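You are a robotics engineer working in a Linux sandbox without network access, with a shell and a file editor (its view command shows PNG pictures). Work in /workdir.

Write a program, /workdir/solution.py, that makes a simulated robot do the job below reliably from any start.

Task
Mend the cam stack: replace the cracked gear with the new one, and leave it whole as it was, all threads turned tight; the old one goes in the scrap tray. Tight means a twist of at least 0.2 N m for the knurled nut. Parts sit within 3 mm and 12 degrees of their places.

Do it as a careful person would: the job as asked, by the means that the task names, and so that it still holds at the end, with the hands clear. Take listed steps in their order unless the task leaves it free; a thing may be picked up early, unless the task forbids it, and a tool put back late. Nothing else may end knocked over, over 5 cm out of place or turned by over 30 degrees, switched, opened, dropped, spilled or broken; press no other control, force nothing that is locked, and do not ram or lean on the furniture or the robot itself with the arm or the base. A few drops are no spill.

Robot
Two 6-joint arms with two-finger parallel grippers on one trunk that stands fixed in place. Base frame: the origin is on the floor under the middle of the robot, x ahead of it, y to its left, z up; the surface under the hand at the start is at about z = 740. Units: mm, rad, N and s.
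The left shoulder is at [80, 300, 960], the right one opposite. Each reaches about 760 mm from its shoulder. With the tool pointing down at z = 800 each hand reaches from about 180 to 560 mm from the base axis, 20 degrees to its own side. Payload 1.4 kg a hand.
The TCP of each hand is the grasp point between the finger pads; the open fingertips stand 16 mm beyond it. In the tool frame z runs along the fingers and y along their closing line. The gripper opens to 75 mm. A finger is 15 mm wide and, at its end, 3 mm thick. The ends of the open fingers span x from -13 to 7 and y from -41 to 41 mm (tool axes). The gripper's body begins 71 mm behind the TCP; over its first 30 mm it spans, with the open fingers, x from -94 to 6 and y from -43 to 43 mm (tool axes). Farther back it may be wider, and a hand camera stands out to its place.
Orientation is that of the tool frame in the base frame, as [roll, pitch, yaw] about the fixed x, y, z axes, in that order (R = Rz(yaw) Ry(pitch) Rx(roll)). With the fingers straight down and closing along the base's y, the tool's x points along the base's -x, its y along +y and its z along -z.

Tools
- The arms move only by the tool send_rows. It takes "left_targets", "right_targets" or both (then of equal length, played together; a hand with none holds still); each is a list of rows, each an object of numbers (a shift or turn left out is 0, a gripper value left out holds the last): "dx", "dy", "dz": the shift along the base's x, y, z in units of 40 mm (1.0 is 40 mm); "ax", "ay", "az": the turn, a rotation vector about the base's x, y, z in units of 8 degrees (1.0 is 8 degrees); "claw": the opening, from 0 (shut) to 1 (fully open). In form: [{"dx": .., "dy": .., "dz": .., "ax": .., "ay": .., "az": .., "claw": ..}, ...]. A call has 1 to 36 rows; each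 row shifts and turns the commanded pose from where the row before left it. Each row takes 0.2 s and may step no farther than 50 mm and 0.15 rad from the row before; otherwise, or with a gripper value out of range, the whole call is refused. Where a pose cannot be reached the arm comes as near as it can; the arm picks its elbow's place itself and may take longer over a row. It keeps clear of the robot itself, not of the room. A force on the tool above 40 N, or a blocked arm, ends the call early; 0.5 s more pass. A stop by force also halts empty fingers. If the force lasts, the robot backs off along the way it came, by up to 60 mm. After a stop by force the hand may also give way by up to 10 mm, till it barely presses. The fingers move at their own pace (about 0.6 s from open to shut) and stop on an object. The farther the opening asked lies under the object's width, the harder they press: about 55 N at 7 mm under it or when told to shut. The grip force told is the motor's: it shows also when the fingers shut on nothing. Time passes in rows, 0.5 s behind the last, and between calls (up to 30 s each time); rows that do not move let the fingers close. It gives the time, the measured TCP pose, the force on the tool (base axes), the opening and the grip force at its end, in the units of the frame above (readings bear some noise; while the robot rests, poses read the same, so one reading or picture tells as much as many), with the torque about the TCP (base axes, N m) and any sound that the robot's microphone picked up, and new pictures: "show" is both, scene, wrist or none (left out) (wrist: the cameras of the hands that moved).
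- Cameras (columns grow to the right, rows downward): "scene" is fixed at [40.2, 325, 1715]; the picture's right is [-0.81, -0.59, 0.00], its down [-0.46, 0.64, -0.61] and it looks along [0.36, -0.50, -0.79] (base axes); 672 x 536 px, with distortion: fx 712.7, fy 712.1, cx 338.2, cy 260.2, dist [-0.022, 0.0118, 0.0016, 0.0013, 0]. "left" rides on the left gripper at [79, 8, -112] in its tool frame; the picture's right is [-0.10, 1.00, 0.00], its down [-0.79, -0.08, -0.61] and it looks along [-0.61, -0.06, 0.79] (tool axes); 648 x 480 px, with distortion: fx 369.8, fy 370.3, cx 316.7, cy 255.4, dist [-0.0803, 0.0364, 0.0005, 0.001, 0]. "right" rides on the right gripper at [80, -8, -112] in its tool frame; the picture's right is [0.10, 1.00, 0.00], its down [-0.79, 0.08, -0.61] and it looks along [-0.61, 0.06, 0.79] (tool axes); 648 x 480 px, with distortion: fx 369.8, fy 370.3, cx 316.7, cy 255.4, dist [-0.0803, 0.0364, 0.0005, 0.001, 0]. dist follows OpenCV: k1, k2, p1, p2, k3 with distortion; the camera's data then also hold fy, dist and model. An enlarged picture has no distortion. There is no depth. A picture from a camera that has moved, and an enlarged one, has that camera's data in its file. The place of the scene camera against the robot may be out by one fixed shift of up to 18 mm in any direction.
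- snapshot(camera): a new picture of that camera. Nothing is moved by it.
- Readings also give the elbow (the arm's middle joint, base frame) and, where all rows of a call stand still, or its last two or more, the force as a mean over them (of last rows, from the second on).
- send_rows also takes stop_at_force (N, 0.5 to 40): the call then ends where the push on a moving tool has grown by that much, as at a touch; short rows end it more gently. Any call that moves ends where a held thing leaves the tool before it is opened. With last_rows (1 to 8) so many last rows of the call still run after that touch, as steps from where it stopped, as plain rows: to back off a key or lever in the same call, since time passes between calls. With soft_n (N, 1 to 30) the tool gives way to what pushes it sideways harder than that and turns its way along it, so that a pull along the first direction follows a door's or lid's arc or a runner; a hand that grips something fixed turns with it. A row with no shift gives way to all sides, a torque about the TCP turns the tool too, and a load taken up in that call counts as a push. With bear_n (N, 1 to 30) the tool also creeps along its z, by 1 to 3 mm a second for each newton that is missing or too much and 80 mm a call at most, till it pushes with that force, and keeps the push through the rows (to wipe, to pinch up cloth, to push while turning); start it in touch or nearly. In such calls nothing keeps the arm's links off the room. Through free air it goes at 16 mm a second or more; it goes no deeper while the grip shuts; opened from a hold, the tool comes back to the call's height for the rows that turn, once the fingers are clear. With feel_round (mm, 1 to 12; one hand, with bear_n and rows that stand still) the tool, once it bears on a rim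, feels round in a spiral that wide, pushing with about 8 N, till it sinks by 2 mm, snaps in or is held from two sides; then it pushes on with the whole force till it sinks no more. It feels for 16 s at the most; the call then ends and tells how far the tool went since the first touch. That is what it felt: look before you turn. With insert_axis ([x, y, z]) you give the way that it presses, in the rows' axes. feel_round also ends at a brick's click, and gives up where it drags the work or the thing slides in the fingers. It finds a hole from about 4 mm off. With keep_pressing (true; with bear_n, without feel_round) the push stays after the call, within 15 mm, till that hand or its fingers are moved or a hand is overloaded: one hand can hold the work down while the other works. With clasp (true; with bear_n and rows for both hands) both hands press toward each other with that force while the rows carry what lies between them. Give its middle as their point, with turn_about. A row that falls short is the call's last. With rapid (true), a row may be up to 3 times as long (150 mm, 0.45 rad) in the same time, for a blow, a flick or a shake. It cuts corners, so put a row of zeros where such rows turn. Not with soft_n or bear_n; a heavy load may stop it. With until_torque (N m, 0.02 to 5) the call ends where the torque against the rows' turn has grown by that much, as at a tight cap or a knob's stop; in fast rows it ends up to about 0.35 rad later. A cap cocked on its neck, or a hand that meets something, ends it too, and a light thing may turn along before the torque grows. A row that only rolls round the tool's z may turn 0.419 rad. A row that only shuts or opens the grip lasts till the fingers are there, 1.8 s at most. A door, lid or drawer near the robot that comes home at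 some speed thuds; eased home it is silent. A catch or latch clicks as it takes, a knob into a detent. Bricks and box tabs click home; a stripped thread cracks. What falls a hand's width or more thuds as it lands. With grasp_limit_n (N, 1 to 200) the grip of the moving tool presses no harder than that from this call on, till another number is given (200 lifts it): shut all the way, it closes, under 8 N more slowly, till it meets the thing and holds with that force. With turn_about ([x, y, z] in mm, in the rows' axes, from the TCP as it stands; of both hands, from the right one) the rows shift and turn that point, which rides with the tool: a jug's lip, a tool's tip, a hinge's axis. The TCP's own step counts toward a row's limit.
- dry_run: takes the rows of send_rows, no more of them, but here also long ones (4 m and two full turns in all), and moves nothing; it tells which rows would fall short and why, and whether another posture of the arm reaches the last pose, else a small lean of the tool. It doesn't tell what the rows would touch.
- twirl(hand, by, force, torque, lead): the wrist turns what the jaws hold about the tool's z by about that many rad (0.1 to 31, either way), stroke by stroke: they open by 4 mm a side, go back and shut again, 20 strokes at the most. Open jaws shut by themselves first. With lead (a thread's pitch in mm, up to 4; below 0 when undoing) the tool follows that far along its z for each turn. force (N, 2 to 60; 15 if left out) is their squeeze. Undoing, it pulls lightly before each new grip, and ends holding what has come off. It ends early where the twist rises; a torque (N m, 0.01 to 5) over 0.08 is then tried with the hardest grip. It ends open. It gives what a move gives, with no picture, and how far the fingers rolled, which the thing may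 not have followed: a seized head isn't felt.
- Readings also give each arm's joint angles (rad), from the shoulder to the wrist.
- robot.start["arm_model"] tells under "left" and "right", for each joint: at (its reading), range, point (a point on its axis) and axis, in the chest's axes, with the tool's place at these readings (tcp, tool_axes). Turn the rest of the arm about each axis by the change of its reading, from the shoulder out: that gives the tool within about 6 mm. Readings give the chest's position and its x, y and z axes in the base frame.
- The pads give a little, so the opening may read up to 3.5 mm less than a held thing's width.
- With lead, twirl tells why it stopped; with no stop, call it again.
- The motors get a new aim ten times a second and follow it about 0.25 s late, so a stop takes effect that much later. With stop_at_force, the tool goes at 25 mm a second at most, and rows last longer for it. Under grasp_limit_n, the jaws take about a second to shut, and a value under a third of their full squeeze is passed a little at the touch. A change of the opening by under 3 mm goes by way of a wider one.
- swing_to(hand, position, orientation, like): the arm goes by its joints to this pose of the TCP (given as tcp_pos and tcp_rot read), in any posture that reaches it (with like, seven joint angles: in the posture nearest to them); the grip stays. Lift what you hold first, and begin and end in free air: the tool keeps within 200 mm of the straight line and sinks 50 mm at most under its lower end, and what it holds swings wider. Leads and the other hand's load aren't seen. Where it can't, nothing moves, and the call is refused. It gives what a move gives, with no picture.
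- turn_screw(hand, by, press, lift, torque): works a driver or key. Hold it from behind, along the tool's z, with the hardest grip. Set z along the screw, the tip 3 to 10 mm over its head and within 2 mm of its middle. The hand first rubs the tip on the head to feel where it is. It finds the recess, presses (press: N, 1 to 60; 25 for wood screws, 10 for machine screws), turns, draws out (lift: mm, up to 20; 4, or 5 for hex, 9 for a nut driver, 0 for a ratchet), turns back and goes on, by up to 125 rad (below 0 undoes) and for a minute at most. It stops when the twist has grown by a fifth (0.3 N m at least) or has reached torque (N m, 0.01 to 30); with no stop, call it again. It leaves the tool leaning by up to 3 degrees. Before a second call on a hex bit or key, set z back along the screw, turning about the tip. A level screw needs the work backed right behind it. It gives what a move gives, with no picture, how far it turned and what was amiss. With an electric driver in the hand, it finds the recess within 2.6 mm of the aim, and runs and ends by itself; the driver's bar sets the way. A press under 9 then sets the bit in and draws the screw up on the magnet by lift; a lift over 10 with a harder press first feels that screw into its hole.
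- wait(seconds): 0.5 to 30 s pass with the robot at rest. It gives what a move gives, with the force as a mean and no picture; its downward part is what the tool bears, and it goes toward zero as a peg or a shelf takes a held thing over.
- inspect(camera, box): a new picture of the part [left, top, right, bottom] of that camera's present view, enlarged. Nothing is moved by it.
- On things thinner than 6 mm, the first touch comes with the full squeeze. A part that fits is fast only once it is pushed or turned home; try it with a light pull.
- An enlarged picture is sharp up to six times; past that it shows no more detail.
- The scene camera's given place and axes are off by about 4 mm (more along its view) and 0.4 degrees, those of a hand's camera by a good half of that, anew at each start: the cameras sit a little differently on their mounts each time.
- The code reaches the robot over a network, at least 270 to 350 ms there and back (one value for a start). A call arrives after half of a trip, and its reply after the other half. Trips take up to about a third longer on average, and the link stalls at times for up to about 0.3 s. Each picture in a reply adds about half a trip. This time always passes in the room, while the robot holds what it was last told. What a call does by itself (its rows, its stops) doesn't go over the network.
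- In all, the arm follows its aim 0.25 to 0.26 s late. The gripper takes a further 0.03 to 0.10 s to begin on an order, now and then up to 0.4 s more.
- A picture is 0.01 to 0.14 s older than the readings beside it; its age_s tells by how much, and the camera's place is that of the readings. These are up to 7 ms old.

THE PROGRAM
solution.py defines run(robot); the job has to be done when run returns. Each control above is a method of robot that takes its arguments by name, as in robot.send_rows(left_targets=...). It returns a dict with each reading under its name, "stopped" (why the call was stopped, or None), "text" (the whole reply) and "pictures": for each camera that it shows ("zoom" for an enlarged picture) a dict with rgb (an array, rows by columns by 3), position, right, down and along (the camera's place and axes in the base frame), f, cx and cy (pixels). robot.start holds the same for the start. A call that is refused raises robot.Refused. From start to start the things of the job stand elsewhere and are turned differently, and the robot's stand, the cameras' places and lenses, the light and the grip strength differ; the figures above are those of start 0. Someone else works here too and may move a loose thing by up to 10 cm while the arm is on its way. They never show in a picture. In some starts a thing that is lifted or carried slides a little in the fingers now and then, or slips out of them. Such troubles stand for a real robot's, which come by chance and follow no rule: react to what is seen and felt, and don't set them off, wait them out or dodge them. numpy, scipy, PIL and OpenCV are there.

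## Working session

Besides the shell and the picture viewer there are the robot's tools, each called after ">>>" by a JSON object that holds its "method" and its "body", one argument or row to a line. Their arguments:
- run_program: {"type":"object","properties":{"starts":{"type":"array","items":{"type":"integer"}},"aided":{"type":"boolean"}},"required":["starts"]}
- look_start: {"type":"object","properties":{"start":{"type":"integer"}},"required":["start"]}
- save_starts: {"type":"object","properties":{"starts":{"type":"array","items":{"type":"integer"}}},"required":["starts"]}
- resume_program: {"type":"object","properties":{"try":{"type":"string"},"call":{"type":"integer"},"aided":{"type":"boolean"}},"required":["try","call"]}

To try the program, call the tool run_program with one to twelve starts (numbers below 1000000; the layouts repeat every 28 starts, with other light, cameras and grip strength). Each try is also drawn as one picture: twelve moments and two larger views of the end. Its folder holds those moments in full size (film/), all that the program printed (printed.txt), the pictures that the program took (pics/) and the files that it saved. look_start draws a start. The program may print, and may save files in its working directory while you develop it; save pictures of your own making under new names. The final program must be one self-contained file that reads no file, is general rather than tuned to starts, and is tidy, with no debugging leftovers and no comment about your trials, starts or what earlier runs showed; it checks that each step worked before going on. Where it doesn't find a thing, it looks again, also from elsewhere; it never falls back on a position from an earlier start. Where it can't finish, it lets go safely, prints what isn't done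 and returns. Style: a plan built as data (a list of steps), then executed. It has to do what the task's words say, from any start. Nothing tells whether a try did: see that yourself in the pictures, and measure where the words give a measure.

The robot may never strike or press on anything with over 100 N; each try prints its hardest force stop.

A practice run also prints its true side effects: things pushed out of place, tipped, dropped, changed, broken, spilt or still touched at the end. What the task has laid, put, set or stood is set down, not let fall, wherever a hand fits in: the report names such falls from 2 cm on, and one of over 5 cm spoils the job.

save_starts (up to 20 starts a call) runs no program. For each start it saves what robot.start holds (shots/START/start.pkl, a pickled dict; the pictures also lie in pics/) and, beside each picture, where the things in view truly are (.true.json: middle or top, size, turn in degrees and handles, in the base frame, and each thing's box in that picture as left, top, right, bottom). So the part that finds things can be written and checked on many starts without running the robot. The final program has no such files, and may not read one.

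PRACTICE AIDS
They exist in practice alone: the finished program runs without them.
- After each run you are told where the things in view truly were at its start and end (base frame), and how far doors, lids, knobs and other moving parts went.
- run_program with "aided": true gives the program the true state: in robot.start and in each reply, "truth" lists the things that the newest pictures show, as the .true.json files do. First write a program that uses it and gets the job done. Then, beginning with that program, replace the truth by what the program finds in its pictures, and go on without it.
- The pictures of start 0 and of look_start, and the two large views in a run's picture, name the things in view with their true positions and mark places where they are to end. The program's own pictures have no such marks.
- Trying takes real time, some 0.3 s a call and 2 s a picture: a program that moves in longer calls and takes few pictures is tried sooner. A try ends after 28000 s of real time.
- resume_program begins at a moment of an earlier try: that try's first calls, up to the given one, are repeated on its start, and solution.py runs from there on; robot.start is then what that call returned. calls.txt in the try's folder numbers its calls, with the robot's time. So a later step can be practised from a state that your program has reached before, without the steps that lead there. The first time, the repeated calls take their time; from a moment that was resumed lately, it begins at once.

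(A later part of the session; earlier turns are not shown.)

```bash
cd /workdir && cat src/a_geo.py src/b_parts.py src/d_arm.py
```

```text
from copy import copy
from dataclasses import dataclass

import cv2
import numpy as np
from scipy.spatial.transform import Rotation

inv, norm, rad = np.linalg.inv, np.linalg.norm, np.radians


# ---------------------------------------------------------------- geometry

def pose(p=(0, 0, 0), R=np.eye(3)):
    T = np.eye(4)
    T[:3, :3], T[:3, 3] = R, p
    return T


def turn(v):
    return cv2.Rodrigues(np.array(v, float))[0]


def turn_of(R):
    return Rotation.from_matrix(R).as_rotvec()


def euler(degrees):
    return Rotation.from_euler("xyz", degrees, degrees=True).as_matrix()


def apply(T, P):
    return np.asarray(P, float) @ T[:3, :3].T + T[:3, 3]


def nudged(T, d):
    """T shifted by d[:3] and turned by d[3:], both in its own axes."""
    return T @ pose(d[:3], turn(d[3:]))


def offset(A, B):
    """The nudge that takes A to B."""
    D = inv(A) @ B
    return np.r_[D[:3, 3], turn_of(D[:3, :3])]


def wrap(degrees):
    return (degrees + 180) % 360 - 180


def flat(x, y, z, yaw=0):
    return pose((x, y, z), euler((0, 0, yaw)))


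def yaw_of(T):
    return np.degrees(np.arctan2(T[1, 0], T[0, 0]))


def tilt_of(T):
    return np.degrees(np.arccos(np.clip(T[2, 2], -1, 1)))


def hand_axes(heading, lean):
    """Fingers down, the camera looking along heading, the fingertips leaning that way by lean."""
    return euler((0, -lean, heading)) @ np.diag([-1.0, 1, -1])


def between(A, B, share):
    return pose(A[:3, 3] + share * (B[:3, 3] - A[:3, 3]),
                turn(share * turn_of(B[:3, :3] @ A[:3, :3].T)) @ A[:3, :3])


def jacobian(f, x, steps):
    y = f(x)
    return np.array([(f(x + d) - y) / s for d, s in zip(np.diag(steps), steps)]).T


class Links:
    """Kinematics of one arm: a swivel, three parallel joints, a side joint and a roll."""
    JOINTS = [0, 1, 3, 4, 5, 6]

    def __init__(self, start, hand):
        model = start["arm_model"][hand]
        q, self.range, point = (np.array(model[k])[self.JOINTS] for k in ("at", "range", "point"))
        self.base = np.round(start["chest position"]) + [*point[0, :2], point[1, 2]]
        plane = (point - [*point[0, :2], point[1, 2]]) @ turn((0, 0, q[0]))
        upper, fore = np.diff(plane[1:4, ::2], axis=0)
        self.shoulder, self.upper, self.fore = plane[1, 0], norm(upper), norm(fore)
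        self.bend = np.arctan2(*fore) - q[1] - q[2]
        self.wrist = (plane[4, ::2] - plane[3, ::2]) @ [np.sin(q[1:4].sum()), np.cos(q[1:4].sum())]
        self.tool = np.zeros(3)
        T = self.forward(q)
        self.tool = (np.round(start["chest position"]) + model["tcp"] - T[:3, 3]) @ T[:3, :3]

    def forward(self, q):
        a = np.array([q[1], q[1] + q[2] + self.bend, q[1] + q[2] + q[3]])
        lengths = np.array([self.upper, self.fore, self.wrist])
        swivel = turn((0, 0, q[0]))
        R = swivel @ turn((0, a[2], 0)) @ turn((q[4] - np.pi / 2, 0, 0)) @ turn((0, 0, q[5]))
        wrist = swivel @ [self.shoulder + lengths @ np.sin(a), 0, lengths @ np.cos(a)]
        return pose(self.base + wrist + R @ self.tool, R)

    def inverse(self, T):
        """The joint angles with the elbow up; a pose too far off gives a straight arm."""
        w = T[:3, 3] - T[:3, :3] @ self.tool - self.base
        swivel = np.arctan2(w[1], w[0])
        R = turn((0, 0, -swivel)) @ T[:3, :3]
        pitch = np.arctan2(R[0, 2], R[2, 2]) % (2 * np.pi)
        u = np.hypot(w[0], w[1]) - self.shoulder - self.wrist * np.sin(pitch)
        v = w[2] - self.wrist * np.cos(pitch)
        elbow = np.arccos(np.clip((u * u + v * v - self.upper ** 2 - self.fore ** 2)
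                                  / (2 * self.upper * self.fore), -1, 1))
        lift = np.arctan2(u, v) - np.arctan2(self.fore * np.sin(elbow),
                                             self.upper + self.fore * np.cos(elbow))
        return np.array([swivel, lift, elbow - self.bend, pitch - lift - elbow + self.bend,
                         np.pi / 2 - np.arcsin(R[1, 2]), np.arctan2(R[1, 0], R[1, 1])])

    def margin(self, q):
        """Degrees left before a joint's end or a straight elbow."""
        return np.degrees(min(*(q - self.range[:, 0]), *(self.range[:, 1] - q), q[2] + self.bend - 0.35))

    def within(self, q):
        low, high = self.range[:, 0] + rad(2.5), self.range[:, 1] - rad(2.5)
        low[2] = 0.39 - self.bend
        return np.clip(q, low, high)


# ---------------------------------------------------------------- the kit
# The stack's frame has the base's axes, its origin on the floor under the shaft, the key toward -x.
# A part's frame lies in the middle of its top face, its keyway toward -x.

TABLE, TRAY_FLOOR, BASE_TOP, BOSS, POST_TOP = 740.0, 744.0, 748.0, 774.0, 794.0
KEY_TOP, SHOULDER, THREAD_TOP, STUD_TOP = 848.0, 858.0, 865.0, 873.0
PITCH = 1.25
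KIT_BORDER, RIGHT_BORDER = 240.0, -350.0
MAT, METAL = np.array([124.0, 139.0, 111.0]), (160, 156, 150)


def loop(points, z=0.0):
    """A closed line in a level plane, with its inside to the left."""
    return np.c_[points, np.full(len(points), z)]


def circle(radius, z=0.0, count=60):
    angles = np.arange(count) * 2 * np.pi / count
    return loop(np.c_[np.cos(angles) * radius, np.sin(angles) * radius], z)


def oblong(x, y, corner):
    ring = circle(1, count=24) @ turn((0, 0, -0.13))
    return corner * ring + np.sign(ring) * (x - corner, y - corner, 0)


def lobed(radii, lobes, phase=0.0, profile=()):
    """A rim that goes from each lobe (0, 1) down to the next hollow (1, 0) by the profile's points."""
    angles = np.arange(0, 360, 0.5)
    share = np.interp(abs(wrap((angles - phase) * lobes)) / 180, *zip((0, 1), *profile, (1, 0)))
    return circle(np.interp(share, (0, 1), radii), count=len(angles))


def box(x, y, z):
    return np.array([(a, b, c) for a in x for b in y for c in z], float)


def tube(radius, low, high):
    return np.r_[circle(radius, low, 16), circle(radius, high, 16)]


def sampled(line, step):
    """Points along an open line, and its direction at each."""
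    along = np.r_[0, np.cumsum(norm(np.diff(line, axis=0), axis=1))]
    s = np.arange(step / 2, along[-1], step)
    P, before, after = (np.array([np.interp(s + d, along, c) for c in line.T]).T for d in (0, -step / 3, step / 3))
    return P, (after - before) / norm(after - before, axis=1)[:, None]


def closed(line):
    return np.r_[line, line[:1]]


@dataclass(eq=False)
class Shape:
    """A flat thing: its colour in half shade, how deep its wall shows, the rim of its top, the holes and
    marks on it, and how far it may swing round when it is handled."""
    name: str
    colour: tuple
    height: float
    wall: float
    rim: np.ndarray
    marks: list
    period: float = 360
    yaw_step: float = 3
    swing: float = 15
    shine: float = 0.9

    @property
    def radius(self):
        return norm(self.rim, axis=1).max()

    @property
    def body(self):
        return tube(self.radius + 1, -self.height, 0)

    def edges(self, eye):
        """Points on the edges that show from there, and their directions."""
        step = self.radius / 40
        P, D = sampled(closed(self.rim), step)
        foot = P - (0, 0, self.wall)
        sight = (eye - foot)[:, :2] / norm((eye - foot)[:, :2], axis=1)[:, None]
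        near = (sight[:, 0] * D[:, 1] - sight[:, 1] * D[:, 0] > 0.3) & ((foot[:, :2] * sight).sum(1) > 0)
        near &= self.wall > 0
        lines = [(P, D), (foot[near], D[near]), *(sampled(closed(mark[::-1]), step) for mark in self.marks)]
        return [np.concatenate(column) for column in zip(*lines)]


BASE = loop([(-37, -62), (53, -62), (53, 62), (-37, 62)])
WORM = [*(box((28, 44), ends, (BASE_TOP, POST_TOP)) for ends in ((-43, -29), (29, 43))),
        *(apply(pose((36, 0, 782), euler((90, 0, 0))), tube(r, -half, half)) for r, half in ((9, 16), (4.5, 51)))]
KEYED_HOLE = loop([(-5.9, -2.7), *np.roll(circle(6.5)[:, :2], 25, 0)[:51], (-5.9, 2.7), (-9.3, 2.7), (-9.3, -2.7)])
ARROW = loop([(-16.8, -2.9), (-10.4, 0), (-16.8, 2.9)])

CAMS = [Shape(name + " cam", colour, 10, 7, lobed((20.85, 23.85), *lobes), [KEYED_HOLE, ARROW])
        for name, colour, *lobes in (("red", (125, 37, 33), 9, 30, [(0.375, 1), (0.6, 0)]),
                                     ("blue", (33, 52, 88), 3, 30, [(0.2, 0.92), (0.8, 0.08)]),
                                     ("yellow", (145, 117, 29), 4, 45, [(0.33, 0.87), (0.67, 0.5)]),
                                     ("green", (37, 80, 43), 4, 0, [(0.6, 1), (0.845, 0)]),
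                                     ("black", (38, 36, 34), 6, 30),
                                     ("orange", (132, 64, 26), 5, 54, [(0.44, 1), (0.555, 0)]))]
OLD_GEAR, NEW_GEAR = (Shape(name, colour, 16, 12, lobed((24, 26), 40), [KEYED_HOLE], yaw_step=1.5, swing=4)
                      for name, colour in (("cracked gear", (95, 72, 39)), ("new gear", (165, 160, 147))))
PLATE = Shape("pressure plate", (115, 111, 103), 8, 0, circle(16.8, -1.15, 360), [circle(7, -0.3, 360)],
              yaw_step=360, shine=1.0)
NUT = Shape("knurled nut", (95, 72, 19), 15, 9.7, lobed((12, 13), 20), [circle(4.25)], period=18, shine=1.5)
HUB = 8.0
NUT_BODY = np.r_[tube(12.8, -NUT.wall, 0), circle(HUB, -NUT.height, 16)]
TRAY = Shape("scrap tray", (165, 48, 43), 22, 22, oblong(54, 44, 8), [], period=180)


# ---------------------------------------------------------------- the arm

HAND, IDLE_HAND = "right", "left"
TIP = np.array([0, 0, 16.0])


class Trouble(Exception):
    """Something went wrong that a new attempt may mend."""


def hand_at(p, heading, lean):
    """The tool's pose with the middle of the fingertips at p."""
    R = hand_axes(heading, lean)
    return pose(p - R @ TIP, R)


def raised(T, by):
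    return flat(0, 0, by) @ T


def tip_height(T):
    return apply(T, TIP)[2]


def heading_of(T):
    return wrap(yaw_of(T) + 180)


class Arm:
    """One arm, moved in the stack's frame. From its pictures it learns how its readings err.

    The errors x are those of a Kalman filter. For each joint: an offset, a slope and a bow over its
    angle, its play, and a rest that fades as it moves. Then the shift to the stack's frame, and a
    nudge to the camera's mount."""
    MIDDLE = rad([25, 40, 70, 70, 90, 30])
    SPREAD = np.r_[0.03, 0.03, 0.04, 0.04, 0.02, 0.02, [0.02] * 5, 0.01, [0.015] * 5, 0.01,
                   0.002, 0.001, 0.001, 0.001, 0.002, 0.002, [0.002] * 6, 200, 200, 2, [0.4] * 3, [0.003] * 3]
    REST = slice(24, 30)
    STICKING = np.array([1.2, 6.0, 3.0, 1.8, 2.0, 2.8]) / 1000

    def __init__(self, robot):
        self.robot, self.links = robot, Links(robot.start, HAND)
        self.x, self.P = np.zeros(len(self.SPREAD)), np.diag(self.SPREAD ** 2)
        self.x[18], self.x[30:32] = -0.004, (-450, 100)
        self.q, self.side, self.strain = self.MIDDLE, np.zeros(6), np.zeros(6)
        self.note(robot.start)
        self.aim = self.read
        picture = robot.start["pictures"][HAND]
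        self.balance = colour_balance(picture["rgb"])
        view = View(picture, self.balance)
        self.told_mount, self.mount = inv(self.read) @ view.T, fit_mount(view)

    def note(self, reply):
        self.gap, self.twist = reply[HAND + "_finger_gap"], reply[HAND + "_torque"][2]
        self.read = pose(reply[HAND + "_tcp_pos"], euler(np.degrees(reply[HAND + "_tcp_rot"])))
        self.passed(self.links.inverse(self.read))

    def passed(self, q):
        fade = np.exp(-norm(q - self.q) / 0.5)
        self.side, self.q = np.clip(self.side + (q - self.q) / 0.004, -1, 1), q
        self.x[self.REST] *= fade
        self.P[self.REST] *= fade
        self.P[:, self.REST] *= fade
        self.P[self.REST, self.REST] += np.diag(self.SPREAD[self.REST] ** 2) * (1 - fade ** 2)

    def errors(self, q, x):
        d = q - self.MIDDLE
        terms = [np.ones(6), np.r_[d[:5], np.sin(d[5])], np.r_[d[:5] ** 2, 1 - np.cos(d[5])], self.side, np.ones(6)]
        return (terms * x[:30].reshape(5, 6)).sum(0)

    def true(self, q, x):
        return pose(x[30:33]) @ self.links.forward(q + self.errors(q, x))

    def tool(self):
        return self.true(self.q, self.x)

    def camera(self, x):
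        return nudged(self.true(self.q, x) @ self.mount, x[33:])

    def joints(self, T):
        """What the joints read when the tool truly is at T."""
        q = self.links.inverse(pose(-self.x[30:33]) @ T)
        return q - self.errors(q - self.errors(q, self.x), self.x)

    def reading(self, T):
        return self.links.forward(self.joints(T))

    def reaches(self, T):
        """Within the joints' ranges and clear of the trunk, which needs more room the more the tool leans."""
        q = self.joints(T)
        read = self.links.forward(q)
        nearest = np.interp(180 - tilt_of(read), (0, 10, 33), (228, 286, 332))
        return self.links.margin(q) > 4 and apply(read, TIP)[0] > nearest

    def eased(self, T):
        """The joints for T; where that is too far off, the tool leans outward about its tips."""
        tip = apply(T, TIP)
        x, y, _ = tip - self.links.base - self.x[30:33]
        for lean in rad(np.arange(0, 31, 3)):
            q = self.joints(pose(tip, turn(lean * np.array([y, -x, 0]) / np.hypot(x, y))) @ pose(-tip) @ T)
            if np.array_equal(q[1:4], self.links.within(q)[1:4]):
                break
        return self.links.within(q)

    def view(self):
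        view = View(self.robot.snapshot(camera=HAND)["pictures"][HAND], self.balance)
        self.read = view.T @ inv(self.told_mount)
        self.passed(self.links.inverse(self.read))
        view.T = self.camera(self.x)
        pieces = [np.r_[a, b] for cuts in fingers(self.gap) for a, b in zip(cuts, cuts[1:])]
        return view.without(self.tool(), [*pieces, box((-100, 12), (-70, 70), (UNDERSIDE + 1, -90))])

    def learn(self, view, fit, X, spread, trusted=False):
        """Take in that a thing which stands at X, to within spread, was seen as in this fit."""
        seen = inv(view.T) @ fit.X

        def miss(x):
            return offset(X, self.camera(x) @ seen)

        y, J = miss(self.x), jacobian(miss, self.x, self.SPREAD / 1000)
        S = J @ self.P @ J.T + 2 * fit.cov + np.diag(np.square(spread))
        surprise = y @ np.linalg.solve(S, y)
        if surprise < 18 or trusted:
            gain = self.P @ J.T @ inv(S * max(1, surprise / 16))
            self.x, self.P = self.x - gain @ y, self.P - gain @ J @ self.P
            view.T[:] = self.camera(self.x)
            fit.X = view.T @ seen

    def send(self, way, **options):
        """Lead the aim along a way of poses as read and of openings. Returns why it stopped, if it did."""
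        rows, passes = [], []
        for T in way:
            if np.isscalar(T):
                rows.append({"claw": min(T / OPEN, 1.0)})
                continue
            q = self.links.within(self.links.inverse(T))
            T = self.links.forward(q)
            shift, swing = T[:3, 3] - self.aim[:3, 3], turn_of(T[:3, :3] @ self.aim[:3, :3].T)
            count = int(max(norm(shift) / 48, norm(swing) / (0.42 if options.get("rapid") else 0.145))) + 1
            row = dict(zip(("dx", "dy", "dz", "ax", "ay", "az"), (np.r_[shift / 40, swing / rad(8)] / count).tolist()))
            rows += [row] * count
            passes.append(q)
            self.strain = np.clip(self.strain + (q - self.links.inverse(self.aim)) / self.STICKING, -1, 1)
            self.aim = T
        rows.append({})
        for first in range(0, len(rows), 36):
            reply = self.robot.send_rows(**{HAND + "_targets": rows[first:first + 36]}, **options)
            stopped = reply["stopped"] or next((key for key in reply if "out of reach" in key), None)
            if stopped:
                self.note(reply)
                self.aim, self.strain = self.read, np.zeros(6)
                return stopped
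        for q in passes[:-2]:
            self.passed(q)
        self.note(reply)

    def glide(self, goal, step=10.0):
        """Straight to the goal, by step mm a row. The joints stick, so each is aimed somewhat beyond it."""
        q = self.joints(goal)
        need = np.clip((q - self.q) / 0.002, -1, 1)
        lead = self.links.inverse(self.aim) - self.q + self.STICKING * (need - abs(need) * self.strain)
        beyond = offset(self.links.forward(q), self.links.forward(q + lead))
        end = self.links.forward(q + lead / max(1, norm(beyond[:3]) / 16, norm(beyond[3:]) / 0.05))
        count = int(norm(end[:3, 3] - self.aim[:3, 3]) / step) + 1
        return self.send([between(self.aim, end, (k + 1) / count) for k in range(count)])

    def shut(self, force):
        """Let the strain off the joints first, or the jolt of the grip would shift the hand."""
        q = (self.links.inverse(self.aim) - self.STICKING * self.strain + self.q) / 2
        return self.send([self.links.forward(q), 0], grasp_limit_n=force)

    def miss(self, goal):
        return goal[:3, 3] - self.tool()[:3, 3]
```

```bash
cd /workdir && cat src/c_vision.py; cat dev/harness.py; cat dev/extra.py; cat ed.py
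```

```text
# ---------------------------------------------------------------- vision

MOUNT = pose((79.56, -7.77, -111.8), euler((-37.72, 0, 84.4)))
FINGER = np.array([(16, -6, 2.0), (12, -8.8, 2.58), (4, -16.21, 3.96), (-4, -21.5, 5.35), (-12, -26.7, 6.82),
                   (-28, -37, 13.44), (-44, -47, 20.07), (-64, -60, 29)])   # tool z, far edge x, thickness
FINGER_FRONT, UNDERSIDE, OPEN = 7.49, -63.8, 75.0
HAND_BODY = np.r_[box(np.linspace(-97, 12, 6), np.linspace(-50, 50, 5), [UNDERSIDE]),
                  box((-85, -37, 12), (-45, 0, 45), range(-100, -250, -35)),
                  box((35, 60), (-20, 5), (-110, -135)),
                  apply(MOUNT, box((-22, 0, 22), (-20, 0, 20), (-35, 5)))]


def greenness(rgb):
    r, g, b = np.moveaxis(np.log(rgb + 4), -1, 0)
    return g - (r + b) / 2


def likeness(rgb, colour, shine=0.65):
    """1 for that colour, even if lighter or darker by shine (a logarithm); toward 0 for others."""
    d = np.log((rgb + 10) / np.add(colour, 10))
    light = d.mean(-1)
    return np.exp(-((d - light[..., None]) ** 2).sum(-1) / 0.06 - (light / shine) ** 4)


def is_mat(rgb):
    return (abs(greenness(rgb) - greenness(MAT)) < 0.065) & (likeness(rgb, MAT, 0.9) > 0.1)


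def is_metal(rgb):
    return (abs(greenness(rgb) - 0.03) < 0.065) & (likeness(rgb, METAL) > 0.1)


def blurred(image, sigma):
    return cv2.GaussianBlur(image.astype(np.float32), (0, 0), sigma)


def colour_balance(rgb):
    """The gains that give the mat, the largest green thing in view, its own colour."""
    rgb = blurred(rgb, 2)
    green = np.where(rgb.mean(2) > 60, greenness(rgb), 0)
    counts, bins = np.histogram(green, np.arange(0.07, 0.35, 0.01))
    return MAT / rgb[abs(green - bins[np.argmax(counts)] - 0.005) < 0.02].mean(0)


def fingers(gap):
    """For each finger, its cuts from tip to root, each as four corners in the tool's frame."""
    return [[box((x, FINGER_FRONT), side * (gap / 2 + np.array([0, thick])), [z]) for z, x, thick in FINGER]
            for side in (-1, 1)]


class View:
    """A picture of the hand's camera. T is the camera's pose as far as it is known."""

    def __init__(self, picture, balance):
        self.f = np.array([picture["f"], picture["fy"]])
        self.middle = np.array([picture["cx"], picture["cy"]])
        self.dist = picture["dist"]
        axes = np.array([picture[k] for k in ("right", "down", "along")]).T
        self.T = pose(picture["position"], Rotation.from_matrix(axes).as_matrix())
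        self.rgb = blurred(picture["rgb"] * balance, 0.7)

    def pixels(self, X, P):
        C = apply(inv(self.T) @ X, P)
        x, y = np.moveaxis(C[..., :2] / np.maximum(C[..., 2:], 5), -1, 0)
        k1, k2, p1, p2, k3 = self.dist
        r = np.minimum(x * x + y * y, 2)
        g = 1 + r * (k1 + r * (k2 + r * k3))
        return self.middle + self.f * np.stack([x * g + 2 * p1 * x * y + p2 * (r + 2 * x * x),
                                                y * g + 2 * p2 * x * y + p1 * (r + 2 * y * y)], -1)

    def colours(self, uv):
        """NaN outside the picture and where it is hidden."""
        return cv2.remap(self.rgb, uv.astype(np.float32), None, cv2.INTER_LINEAR, borderValue=[np.nan] * 3)

    def eye(self, X):
        return apply(inv(X), self.T[:3, 3])

    def without(self, X, bodies):
        """The same view less what these convex bodies cover. Both share one T."""
        covered = np.zeros(self.rgb.shape[:2], np.uint8)
        for corners in bodies:
            cv2.fillConvexPoly(covered, cv2.convexHull(self.pixels(X, corners).round().astype(np.int32)), 1)
        view = copy(self)
        view.rgb = np.where(cv2.dilate(covered, np.ones((3, 3)))[..., None], np.float32("nan"), self.rgb)
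        return view

    def plan(self, X, reach, scale):
        """The plane z = 0 of X seen from above, columns along x and rows along y."""
        steps = np.arange(-round(reach * scale), round(reach * scale) + 1) / scale
        x, y = np.meshgrid(steps, steps)
        return self.colours(self.pixels(X, np.stack([x, y, 0 * x], -1)))


def any_edge(rgb):
    return norm(rgb[:, 2:] - rgb[:, :-2], axis=2) / (rgb[:, 1:-1].mean(2) + 30) / 1.25


def finger_edge(rgb):
    grey = rgb.mean(2)
    return (grey[:, 2:] - grey[:, :-2]) / 150 * (np.roll(grey, 6, 1)[:, 1:-1] < 90)


def base_edge(rgb):
    green = greenness(rgb)
    found = np.roll(is_metal(rgb), 7, 1) & np.roll(abs(green - greenness(MAT)) < 0.065, -7, 1)
    return 3 * (green[:, 2:] - green[:, :-2]) * cv2.dilate(found.astype(np.uint8), np.ones((1, 9)))[:, 1:-1]


def seek_edges(view, X, P, D, reach, strength):
    """Across each model edge, the place of the picture's edge: (shown, found, pixels, normals)."""
    uv = view.pixels(X, P)
    t = view.pixels(X, P + 0.1 * D) - uv
    normal = np.c_[-t[:, 1], t[:, 0]] / norm(t, axis=1)[:, None]
    s = np.arange(-reach - 4.5, reach + 4.6, 0.5)
    rgb = view.colours(uv[:, None] + normal[:, None] * s[:, None])
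    value, s = np.maximum(np.nan_to_num(strength(rgb)), 0), s[1:-1]
    peak = 8 + np.argmax((value * np.exp(-(s / reach) ** 2 / 2))[:, 8:-8], axis=1)
    window = peak[:, None] + np.arange(-4, 5)
    near = np.take_along_axis(value, window, 1)
    weight = np.maximum(near - near[:, 4:5] / 2, 1e-9)
    shown = ~np.isnan(rgb[:, len(s) // 2 - 4:len(s) // 2 + 7, 0]).any(1)
    found = (near[:, 4] > 0.03) & (near[:, 4] >= near[:, 3:6].max(1))
    found &= ~np.isnan(np.take_along_axis(rgb[..., 0], window + 1, 1)).any(1)
    return shown, found, uv + normal * ((weight * s[window]).sum(1) / weight.sum(1))[:, None], normal


@dataclass
class Fit:
    """A pose that was measured, the covariance of a nudge to it, and how well the edges bear it out."""
    X: np.ndarray
    cov: np.ndarray
    count: int
    share: float


def fit_edges(view, X0, edges, strength, reaches, spread):
    """Move a model's edges onto the picture's. They may all be off to one side by a hair."""
    eye = view.eye(X0)
    scale = view.f[0] / norm(edges(eye)[0] - eye, axis=1).mean()
    spread = np.r_[spread, 0.1]
    x = np.zeros(7)
    for reach in reaches:
        P, D = edges(view.eye(nudged(X0, x[:6])))
        reach = max(2.0, reach * scale)
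        shown, found, uv, normal = seek_edges(view, nudged(X0, x[:6]), P, D, reach, strength)

        def misses(x):
            return ((view.pixels(nudged(X0, x[:6]), P[found]) - uv[found]) * normal[found]).sum(1) + x[6] * scale

        J = jacobian(misses, x, spread / 1000)
        for _ in range(5):
            miss = misses(x)
            weight = 1 / (1 + (4 * miss / reach) ** 2) / max(1, 0.35 * scale) ** 2
            H = J.T * weight @ J + np.diag(spread ** -2)
            x = x - np.linalg.solve(H, J.T * weight @ miss + x / spread ** 2)
    good = abs(misses(x)) < max(1, 0.3 * scale)
    looked_for = (shown & found).sum() + (shown & ~found).sum() / 2
    return Fit(nudged(X0, x[:6]), inv(H)[:6, :6], good.sum(), (good & shown[found]).sum() / max(looked_for, 1))


def fit_mount(view):
    """The camera's pose on the gripper, from the outlines of the wide open fingers."""
    z, far, thick = FINGER[1:-1].T
    lines = []
    for side in (-1, 1):
        lines.append(np.c_[0 * z + FINGER_FRONT, side * (OPEN / 2 + thick), z][::-side])
        lines.append(np.c_[far, 0 * z + side * OPEN / 2, z][:5][::side])
    P, D = (np.concatenate(column) for column in zip(*(sampled(apply(inv(MOUNT), line), 1.5) for line in lines)))
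    fit = fit_edges(view, view.T, lambda eye: (P, D), finger_edge, (5, 3, 2, 1, 1), [2.5] * 3 + [0.004] * 3)
    return MOUNT @ inv(fit.X) @ view.T


def base_edges(eye):
    """The outline of the base plate, whose edges are rounded by 2 mm."""
    P, D = sampled(closed(BASE), 2.0)
    straight = norm(P[:, None] - BASE, axis=2).min(1) > 4.5
    P, D = P[straight], D[straight]
    out = np.cross(D, (0, 0, 1))
    axis = P - 2 * out - (0, 0, 2)
    side = np.cross(D, eye - axis)
    side /= norm(side, axis=1)[:, None]
    return axis + 2 * np.where(side[:, 2:] > 0, side, out), D


def fit_base(view, X, reaches=(4, 2.5, 1.5, 1.5)):
    return fit_edges(view, X, base_edges, base_edge, reaches, [15] * 3 + [0.08] * 3)


def drawn(lines, half, scale):
    """An image of filled lines, each given with its grey, around the origin."""
    image = np.zeros((2 * half + 1, 2 * half + 1), np.uint8)
    for line, grey in lines:
        cv2.fillPoly(image, [np.int32((line[:, :2] * scale + half) * 16)], grey, cv2.LINE_AA, 4)
    return image.astype(np.float32)


def shows(rgb):
    return ~np.isnan(rgb[..., 0])


def summed(image, kernel):
    return cv2.filter2D(image.astype(np.float32), -1, kernel.astype(np.float32), borderType=cv2.BORDER_CONSTANT)


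def mean_over(values, shown, kernel, least=0.4):
    """At each place, the mean of the values that show under the kernel."""
    return summed(np.where(shown, values, 0), kernel) / np.maximum(summed(shown, kernel), least * kernel.sum())


def peak_of(score, scale):
    row, column = np.unravel_index(np.argmax(score), score.shape)
    return score[row, column], *(np.array([column, row]) - len(score) // 2) / scale


def spot_base(view, X, reach):
    """The grey plate on the mat with the many-coloured stack over it, anywhere within reach of X."""
    low, high = (view.plan(X @ flat(0, 0, z), reach + 70, 0.5) for z in (0, 70))
    inside, around = (drawn([(BASE + by * np.sign(BASE), grey) for by, grey in zip(band, (1, 0))], 45, 0.5)
                      for band in ((-2, -22), (16, 4)))
    score = mean_over(is_metal(low), shows(low), inside, 0.6) * mean_over(is_mat(low), shows(low), around, 0.6) ** 2
    score *= blurred(np.where(shows(high), ~is_mat(high) & ~is_metal(high), 0.5), 4)
    score, x, y = peak_of(score, 0.5)
    return X @ flat(x, y, 0), score


def is_free(view, X, radius):
    """Whether nothing but mat shows within radius of X."""
    rgb = view.plan(X, radius, 1)
    disc = (drawn([(circle(radius), 1)], radius, 1) > 0) & shows(rgb)
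    return disc.sum() > radius ** 2 and is_mat(rgb)[disc].mean() > 0.97


def grain(image, floor):
    """The direction of edges as two channels of the doubled angle, with strengths up to 1."""
    gx, gy = (np.atleast_3d(cv2.Sobel(image, -1, *d, scale=1 / 8)) for d in ((1, 0), (0, 1)))
    total = (gx * gx + gy * gy).sum(2) + floor ** 2
    return (gx * gx - gy * gy).sum(2) / total, 2 * (gx * gy).sum(2) / total


def edge_field(rgb):
    return np.array(grain(blurred(np.log(rgb + 30), 0.8), 0.012))


def edge_match(field, drawing, floor=40):
    """At each place, how well the picture's edges run along those of the drawing."""
    model = grain(blurred(drawing, 0.8), floor)
    weight = np.hypot(*model)
    match = sum(map(summed, np.nan_to_num(field), model))
    return match / np.maximum(summed(~np.isnan(field[0]), weight), weight.sum() / 2)


def spot_part(view, shape, X, reach, turned):
    """The best match of a thing's top in the plane of X, within reach and turned by so many degrees at most."""
    eye = view.eye(X)
    scale = np.clip(0.8 * view.f[0] / norm(eye), 1, 3) if reach < 40 else 1.0
    wall = shape.wall if reach < 40 and shape is TRAY else 0
    half = round((shape.radius + wall + 3) * scale)
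    rgb = view.plan(X, reach + half / scale, scale)
    face = drawn([(0.9 * shape.rim, 1), *((1.2 * mark, 0) for mark in shape.marks)], half, scale)
    colour = np.sqrt(mean_over(likeness(rgb, shape.colour, shape.shine), shows(rgb), face).clip(0))
    field = edge_field(rgb)
    turned = min(turned, shape.period / 2)
    step = shape.yaw_step if reach < 40 else 12
    best = (0, 0, 0, 0)
    for yaw in np.arange(-(turned // step), turned // step + 1) * step:
        rim, *marks = (apply(flat(0, 0, 0, yaw), line) for line in (shape.rim, *shape.marks))
        lines = [(rim + (eye - rim) * wall / (eye[2] + wall), 127), (rim, 255), *((mark, 0) for mark in marks)]
        score = edge_match(field, drawn(lines, half, scale)) * colour
        best = max(best, (*peak_of(score[half:-half, half:-half], scale), yaw))
    return X @ flat(best[1], best[2], 0, best[3]), best[0]


def brass(rgb):
    """The nut's colour, or the glare of a lamp on it."""
    return (likeness(rgb, NUT.colour, NUT.shine) > 0.1) | ((rgb[..., 0] > 180) & (rgb[..., 0] > rgb[..., 1]))


def spot_nut(view, X, reach):
    """A brass thing of the nut's size, however it lies, within reach of X."""
    rgb = view.plan(X, reach + 28, 1)
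    inside, around = drawn([(circle(9), 1)], 28, 1), drawn([(circle(27), 1), (circle(21), 0)], 28, 1)
    colour = brass(rgb)
    score = mean_over(colour, shows(rgb), inside, 0.6) * mean_over(~colour, shows(rgb), around) ** 4
    score, x, y = peak_of(blurred(score, 2), 1)
    return X @ flat(x, y, 0), score


def nut_drawing(X, eye, half, scale):
    """The nut at X as it shows from the eye in the plane z = 0, painted from back to front."""
    def cover(*rings):
        P = apply(X, np.concatenate(rings))
        return cv2.convexHull(np.float32(eye + (P - eye) * eye[2] / (eye[2] - P[:, 2:]))[:, :2].copy())[:, 0]

    top, neck = (closed(circle(12.6, z, 40)) for z in (0, -NUT.wall))
    root, foot = (circle(HUB, z) for z in (-NUT.wall, -NUT.height))
    view = apply(inv(X), eye)
    hub = (cover(root, foot), 90)
    knurl = [(cover(top[k:k + 2], neck[k:k + 2]), 200 if k % 2 else 130) for k in np.argsort(top[:-1] @ view)]
    if view[2] > 0:
        return drawn([hub, *knurl, (cover(top), 255), (cover(circle(4.25)), 60)], half, scale)
    hole = circle(4.25, -NUT.height)
    return drawn([*knurl, (cover(neck), 255), hub, (cover(foot), 200), (cover(hole), 60)], half, scale)


def lies_of_nut(view, X, reach=16):
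    """(score, pose) for each way in which the nut may lie near X: upright, on its face, askew or on its side."""
    X, scale, half = flat(*X[:2, 3], TABLE + 10), 2, 72
    eye, rgb = view.eye(X), view.plan(X, reach + half / scale, scale)
    field, shown, colour = edge_field(rgb), shows(rgb), brass(rgb)
    lies = []
    for tilt, yaw in [(0, 0), (180, 0), *((tilt, yaw) for tilt in (47, 90) for yaw in range(0, 360, 15))]:
        Y = pose(R=euler((0, tilt, yaw))) @ flat(0, 0, NUT.wall / 2)
        Y[2, 3] -= apply(Y, NUT_BODY)[:, 2].min() + 10
        drawing = nut_drawing(Y, eye, half, scale)
        inside = np.uint8(drawing > 30)
        around = cv2.dilate(inside, np.ones((13, 13))) - inside
        outline = mean_over(colour, shown, inside, 0.7) * mean_over(~colour, shown, around)
        score = outline ** 3 * edge_match(field, drawing, 10)
        score, x, y = peak_of(score[half:-half, half:-half], scale)
        lies.append((score, X @ flat(x, y, 0) @ Y))
    return lies


def fit_part(view, shape, X):
    """A thing's pose by its edges. How far off it is, its size tells only roughly."""
    fit = fit_edges(view, X, shape.edges, any_edge, (1.2, 0.8, 0.5), [8, 8, 8, 0.15, 0.15, 0.2])
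    eye = view.eye(fit.X)
    doubt = 0.4 * norm(eye) / view.f[0] * eye / shape.radius
    fit.cov[:3, :3] += np.outer(doubt, doubt)
    return fit


def blend(X, spread, fit, loose):
    """X, known to within spread, corrected by a fit. A fit far off means that a loose thing has shifted."""
    d, P = offset(X, fit.X), np.diag(np.square(spread))
    if loose and d @ np.linalg.solve(P + 2 * fit.cov, d) > 18:
        P = P + np.diag([5, 5, 5, 0.15, 0.15, 0]) ** 2
    return nudged(X, P @ np.linalg.solve(P + 2 * fit.cov, d))


# ================================================================ dev harness
import pickle, time, io, base64, sys, types, traceback, contextlib, zlib
np.set_printoptions(precision=2, suppress=True, linewidth=220)
LOG = []
DEV = dict(truth=None, c=None, pic=0, t0=time.time(), time=0)
SHAPES = {s.name: s for s in (*CAMS, OLD_GEAR, NEW_GEAR, PLATE, NUT, TRAY)}
def _e(X): return '%s %s' % (X[:3, 3].round(1), Rotation.from_matrix(X[:3, :3]).as_euler('xyz', degrees=True).round(1))
def _h(T): return 'tip %s h %.1f lean %.1f' % (apply(T, TIP).round(1), heading_of(T), np.degrees(np.arccos(-T[2, 2])))
class Rec:
    def __init__(s, robot):
        s.r = robot; s.start = robot.start; s.Refused = robot.Refused; s._log('start', {}, robot.start)
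    def _log(s, name, kw, r):
        d = {k: v for k, v in r.items() if k != 'pictures' and not k.startswith('left_')}
        d['pictures'] = {c: {k: v for k, v in p.items() if k != 'rgb'} for c, p in r.get('pictures', {}).items()}
        for c, p in r.get('pictures', {}).items():
            if c == HAND or c == 'zoom': cv2.imwrite('i%04d.png' % len(LOG), p['rgb'][:, :, ::-1]); DEV['pic'] = len(LOG)
        if r.get('truth'): DEV['truth'] = r['truth']
        DEV['time'] = r.get('time', DEV['time'])
        if DEV['c'] is None and r.get('truth'):
            DEV['c'] = np.array([t for t in r['truth'] if t['name'] == 'cracked gear'][0]['centre']) * [1, 1, 0]
        LOG.append(dict(name=name, kw=kw, r=d, wall=time.time()))
        if 'out of reach' in r.get('text', ''): print('!!!!! OUT OF REACH', r['text'][:300])
    def __getattr__(s, name):
        def f(**kw):
            r = getattr(s.r, name)(**kw); s._log(name, kw, r); return r
        return f
def _wrap(owner, name, after):
    f = getattr(owner, name) if isinstance(owner, type) else owner[name]
    def g(*a, **k):
        r = f(*a, **k); after(r, *a, **k); return r
    setattr(owner, name, g) if isinstance(owner, type) else owner.__setitem__(name, g)
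def _send(r, arm, way, **o):
    gap = next((w for w in way if np.isscalar(w)), None)
    x = LOG[-1]['r']
    print('  %d t%.0f send n%d %s %s -> %s lead %s gap %.1f F %s Mz %.2f %s' % (len(LOG) - 1, DEV['time'], len(LOG[-1]['kw'].get(HAND + '_targets', [])), '' if gap is None else 'claw %.0f' % gap, o or '', _h(arm.tool()),
          (arm.aim[:3, 3] - arm.read[:3, 3]).round(1), arm.gap, np.round(x[HAND + '_ft_force']), arm.twist, r or ''))
_wrap(Arm, 'send', _send)
def _view(r, arm):
    LOG[-1]['cam'] = r.T; LOG[-1]['tool'] = arm.tool(); LOG[-1]['gap'] = arm.gap; LOG[-1]['balance'] = arm.balance; print('  %d look' % (len(LOG) - 1))
_wrap(Arm, 'view', _view)
_learn = Arm.learn
def learn(arm, view, fit, X, spread, trusted=False):
    a = arm.tool(); y = offset(X, fit.X); _learn(arm, view, fit, X, spread, trusted); b = arm.tool()
    print('       learn%s y %s %s n %d share %.2f tip moved %s %s' % (' base' if trusted else '', y[:3].round(1), np.degrees(y[3:5]).round(1), fit.count, fit.share, (apply(b, TIP) - apply(a, TIP)).round(1), 'REJECTED' if np.allclose(a, b, atol=1e-9) else ''))
Arm.learn = learn
def _spot(r, view, shape, X, reach, turned): DEV['spot'] = r[1]; reach >= 40 and print('     wide', shape.name, _e(r[0]), '%.2f' % r[1])
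_wrap(globals(), 'spot_part', _spot)
def _fit(r, *a): DEV['fit'] = r
_wrap(globals(), 'fit_part', _fit)
def _base(r, *a): (r.count > 10 and (r.count <= 25 or r.share <= .45)) and print('       weak base', r.count, '%.2f' % r.share)
_wrap(globals(), 'fit_base', _base)
_wrap(globals(), 'spot_base', lambda r, *a: print('     spot base', r[0][:2, 3], '%.2f' % r[1]))
def _lies(r, *a):
    t = [t for t in DEV['truth'] or [] if t['name'] == 'knurled nut']; LOG[-1]['lies'] = a[1]
    print('     lies', *('%.2f tilt %.0f az %.0f;' % (s, tilt_of(X), np.degrees(np.arctan2(X[1, 2], X[0, 2]))) for s, X in sorted(r, key=lambda o: -o[0])[:4]), 'up %.2f down %.2f' % (r[0][0], r[1][0]),
          t and DEV['c'] is not None and 'TRUE tilt %s off %s' % (t[0]['tilt'], (apply(max(r, key=lambda o: o[0])[1], (0, 0, -7.5)) + DEV['c'] - t[0]['centre']).round(1)))
_wrap(globals(), 'lies_of_nut', _lies)
_wrap(globals(), 'spot_nut', lambda r, *a: print('     wide nut', r[0][:2, 3], '%.2f' % r[1]))
_wrap(globals(), 'is_free', lambda r, v, X, R: print('     free', X[:2, 3], r))
def _truth(shape, X):
    if not DEV['truth'] or DEV['c'] is None: return ''
    name = 'pattern cam' if shape in CAMS else 'scrap' if shape is TRAY else shape.name
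    ts = [t for t in DEV['truth'] if t['name'] == name]
    if not ts: return ''
    if shape is TRAY: return 'TRUE off %s yaw %.0f' % ((X[:2, 3] - ts[0]['top'][:2] + DEV['c'][:2]).round(1), wrap(2 * (yaw_of(X) - ts[0]['yaw'])) / 2)
    m = apply(X, (0, 0, -shape.height / 2)) + DEV['c']; t = min(ts, key=lambda t: norm(m - t['centre']))
    return 'TRUE off %s yaw %.0f tilt %s' % ((m - t['centre']).round(1), wrap(yaw_of(X) - t['yaw'] - 90), t['tilt'])
def _measure(r, job, view, shape, X, spread, *a):
    f = DEV.pop('fit', None); LOG[-1].setdefault('measures', []).append((shape.name, X, spread, a, r))
    kind = {HELD: 'held', RESTING: 'rest', THREADED: 'thr', CLIMBING: 'climb'}.get(tuple(spread), 'other')
    print('     %s %s spot %.2f %s %s' % (shape.name, kind, DEV['spot'], '' if f is None else 'n %d share %.2f' % (f.count, f.share), 'NONE at ' + _e(X) if r is None else _e(r) + ' d ' + str((r[:3, 3] - X[:3, 3]).round(1)) + ' ' + _truth(shape, r)))
_wrap(Job, 'measure', _measure)
class _P(pickle.Pickler):
    def persistent_id(s, o):
        if isinstance(o, Shape): return o.name
        if isinstance(o, Rec): return 'robot'
        if isinstance(o, type) and o.__name__ in ('Job', 'Arm', 'Part', 'Links'): return o.__name__
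    def reducer_override(s, o):
        if isinstance(o, (Job, Arm, Part, Links)): return object.__new__, (type(o),), o.__dict__
        return NotImplemented
def _dump(job, k):
    b = io.BytesIO(); _P(b, 2).dump((job, k, DEV['c']))
    print(k, len(LOG) - 1, base64.b64encode(zlib.compress(b.getvalue())).decode(), file=open('state.txt', 'a'))
def _load(robot):
    class U(pickle.Unpickler):
        def persistent_load(s, n): return robot if n == 'robot' else SHAPES.get(n) or globals()[n]
    return U(io.BytesIO(zlib.decompress(base64.b64decode(STATE)))).load()
_attempt, _run, _plan, _Job = attempt, run, plan, Job
def _tr():
    t = DEV['truth'] or []
    xs = sorted([x for x in t if x['name'] in ('knurled nut', 'pressure plate', 'pattern cam', 'new gear', 'cracked gear') and norm(np.array(x['centre'][:2]) - DEV['c'][:2]) < 10], key=lambda x: -x['centre'][2])
    return ' '.join('%d' % x['yaw'] for x in xs) + ' xyz ' + ' '.join('%d,%d,%d' % tuple(np.array(x['centre']) - DEV['c']) for x in xs[:4])
_wrap(Job, 'stroke', lambda r, *a, **k: print('     S', _tr()))
_wrap(Job, 'check_stack', lambda r, job: print('CHECK', job.askew, '%.1f' % yaw_of(DEV['fit'].X), _tr()))
_wrap(Job, 'tighten', lambda r, *a, **k: print('TIGHT', _tr()))
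def attempt(job, name, step, *a):
    names = [s[0] for s in _plan(job)]; k = names.index(name) if name in names else -1
    print('=== %d %s  call %d t %.0f wall %.0f' % (k, name, len(LOG) - 1, DEV['time'], time.time() - DEV['t0'])); _dump(job, k); pickle.dump(LOG, open('log.pkl', 'wb'))
    if k == STOP: raise SystemExit
    return _attempt(job, name, step, *a)
def run(robot):
    global Job, plan
    with open('out.txt', 'w', buffering=1) as fh, contextlib.redirect_stdout(fh):
        try:
            robot = Rec(robot)
            if STATE:
                job, k, DEV['c'] = _load(robot)
                for step in _plan(job)[k:]:
                    if not attempt(job, *step): print('FAILED'); break
            else: _run(robot)
        except SystemExit: pass
        except Exception: traceback.print_exc(file=fh)
        print('END t %.0f wall %.0f' % (DEV['time'], time.time() - DEV['t0'])); pickle.dump(LOG, open('log.pkl', 'wb'))
    for l in open('out.txt'):
        if not l.startswith((' ', '===')): print(l.rstrip())
_tighten = Job.tighten
def tighten(job):
    _tighten(job)
    if not DEV.get('forced'):
        DEV['forced'] = True
        job.close_on_nut(0, 8, HARDEST); job.stroke(0, 40, 8, 0); print('FORCED', _tr()); _tighten(job)
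Job.tighten = tighten
_run0 = _run
def _run(robot):
    global plan
    if int(robot.start['right_tcp_pos'][0] * 10 + robot.start['right_tcp_pos'][1] * 10) % 3: DEV['forced'] = True
    _run0(robot)
B,C,D,J,A='src/b_parts.py','src/c_vision.py','src/d_arm.py','src/e_job.py','src/a_geo.py'
def sub(f,a,b,n=1):
    s=open(f).read(); assert s.count(a)>=1,(f,a); assert n==0 or s.count(a)==1,('many',a); open(f,'w').write(s.replace(a,b))
def block(f,a,b,new):
    s=open(f).read(); i=s.index(a); j=s.index(b,i); open(f,'w').write(s[:i]+new+s[j:])
```

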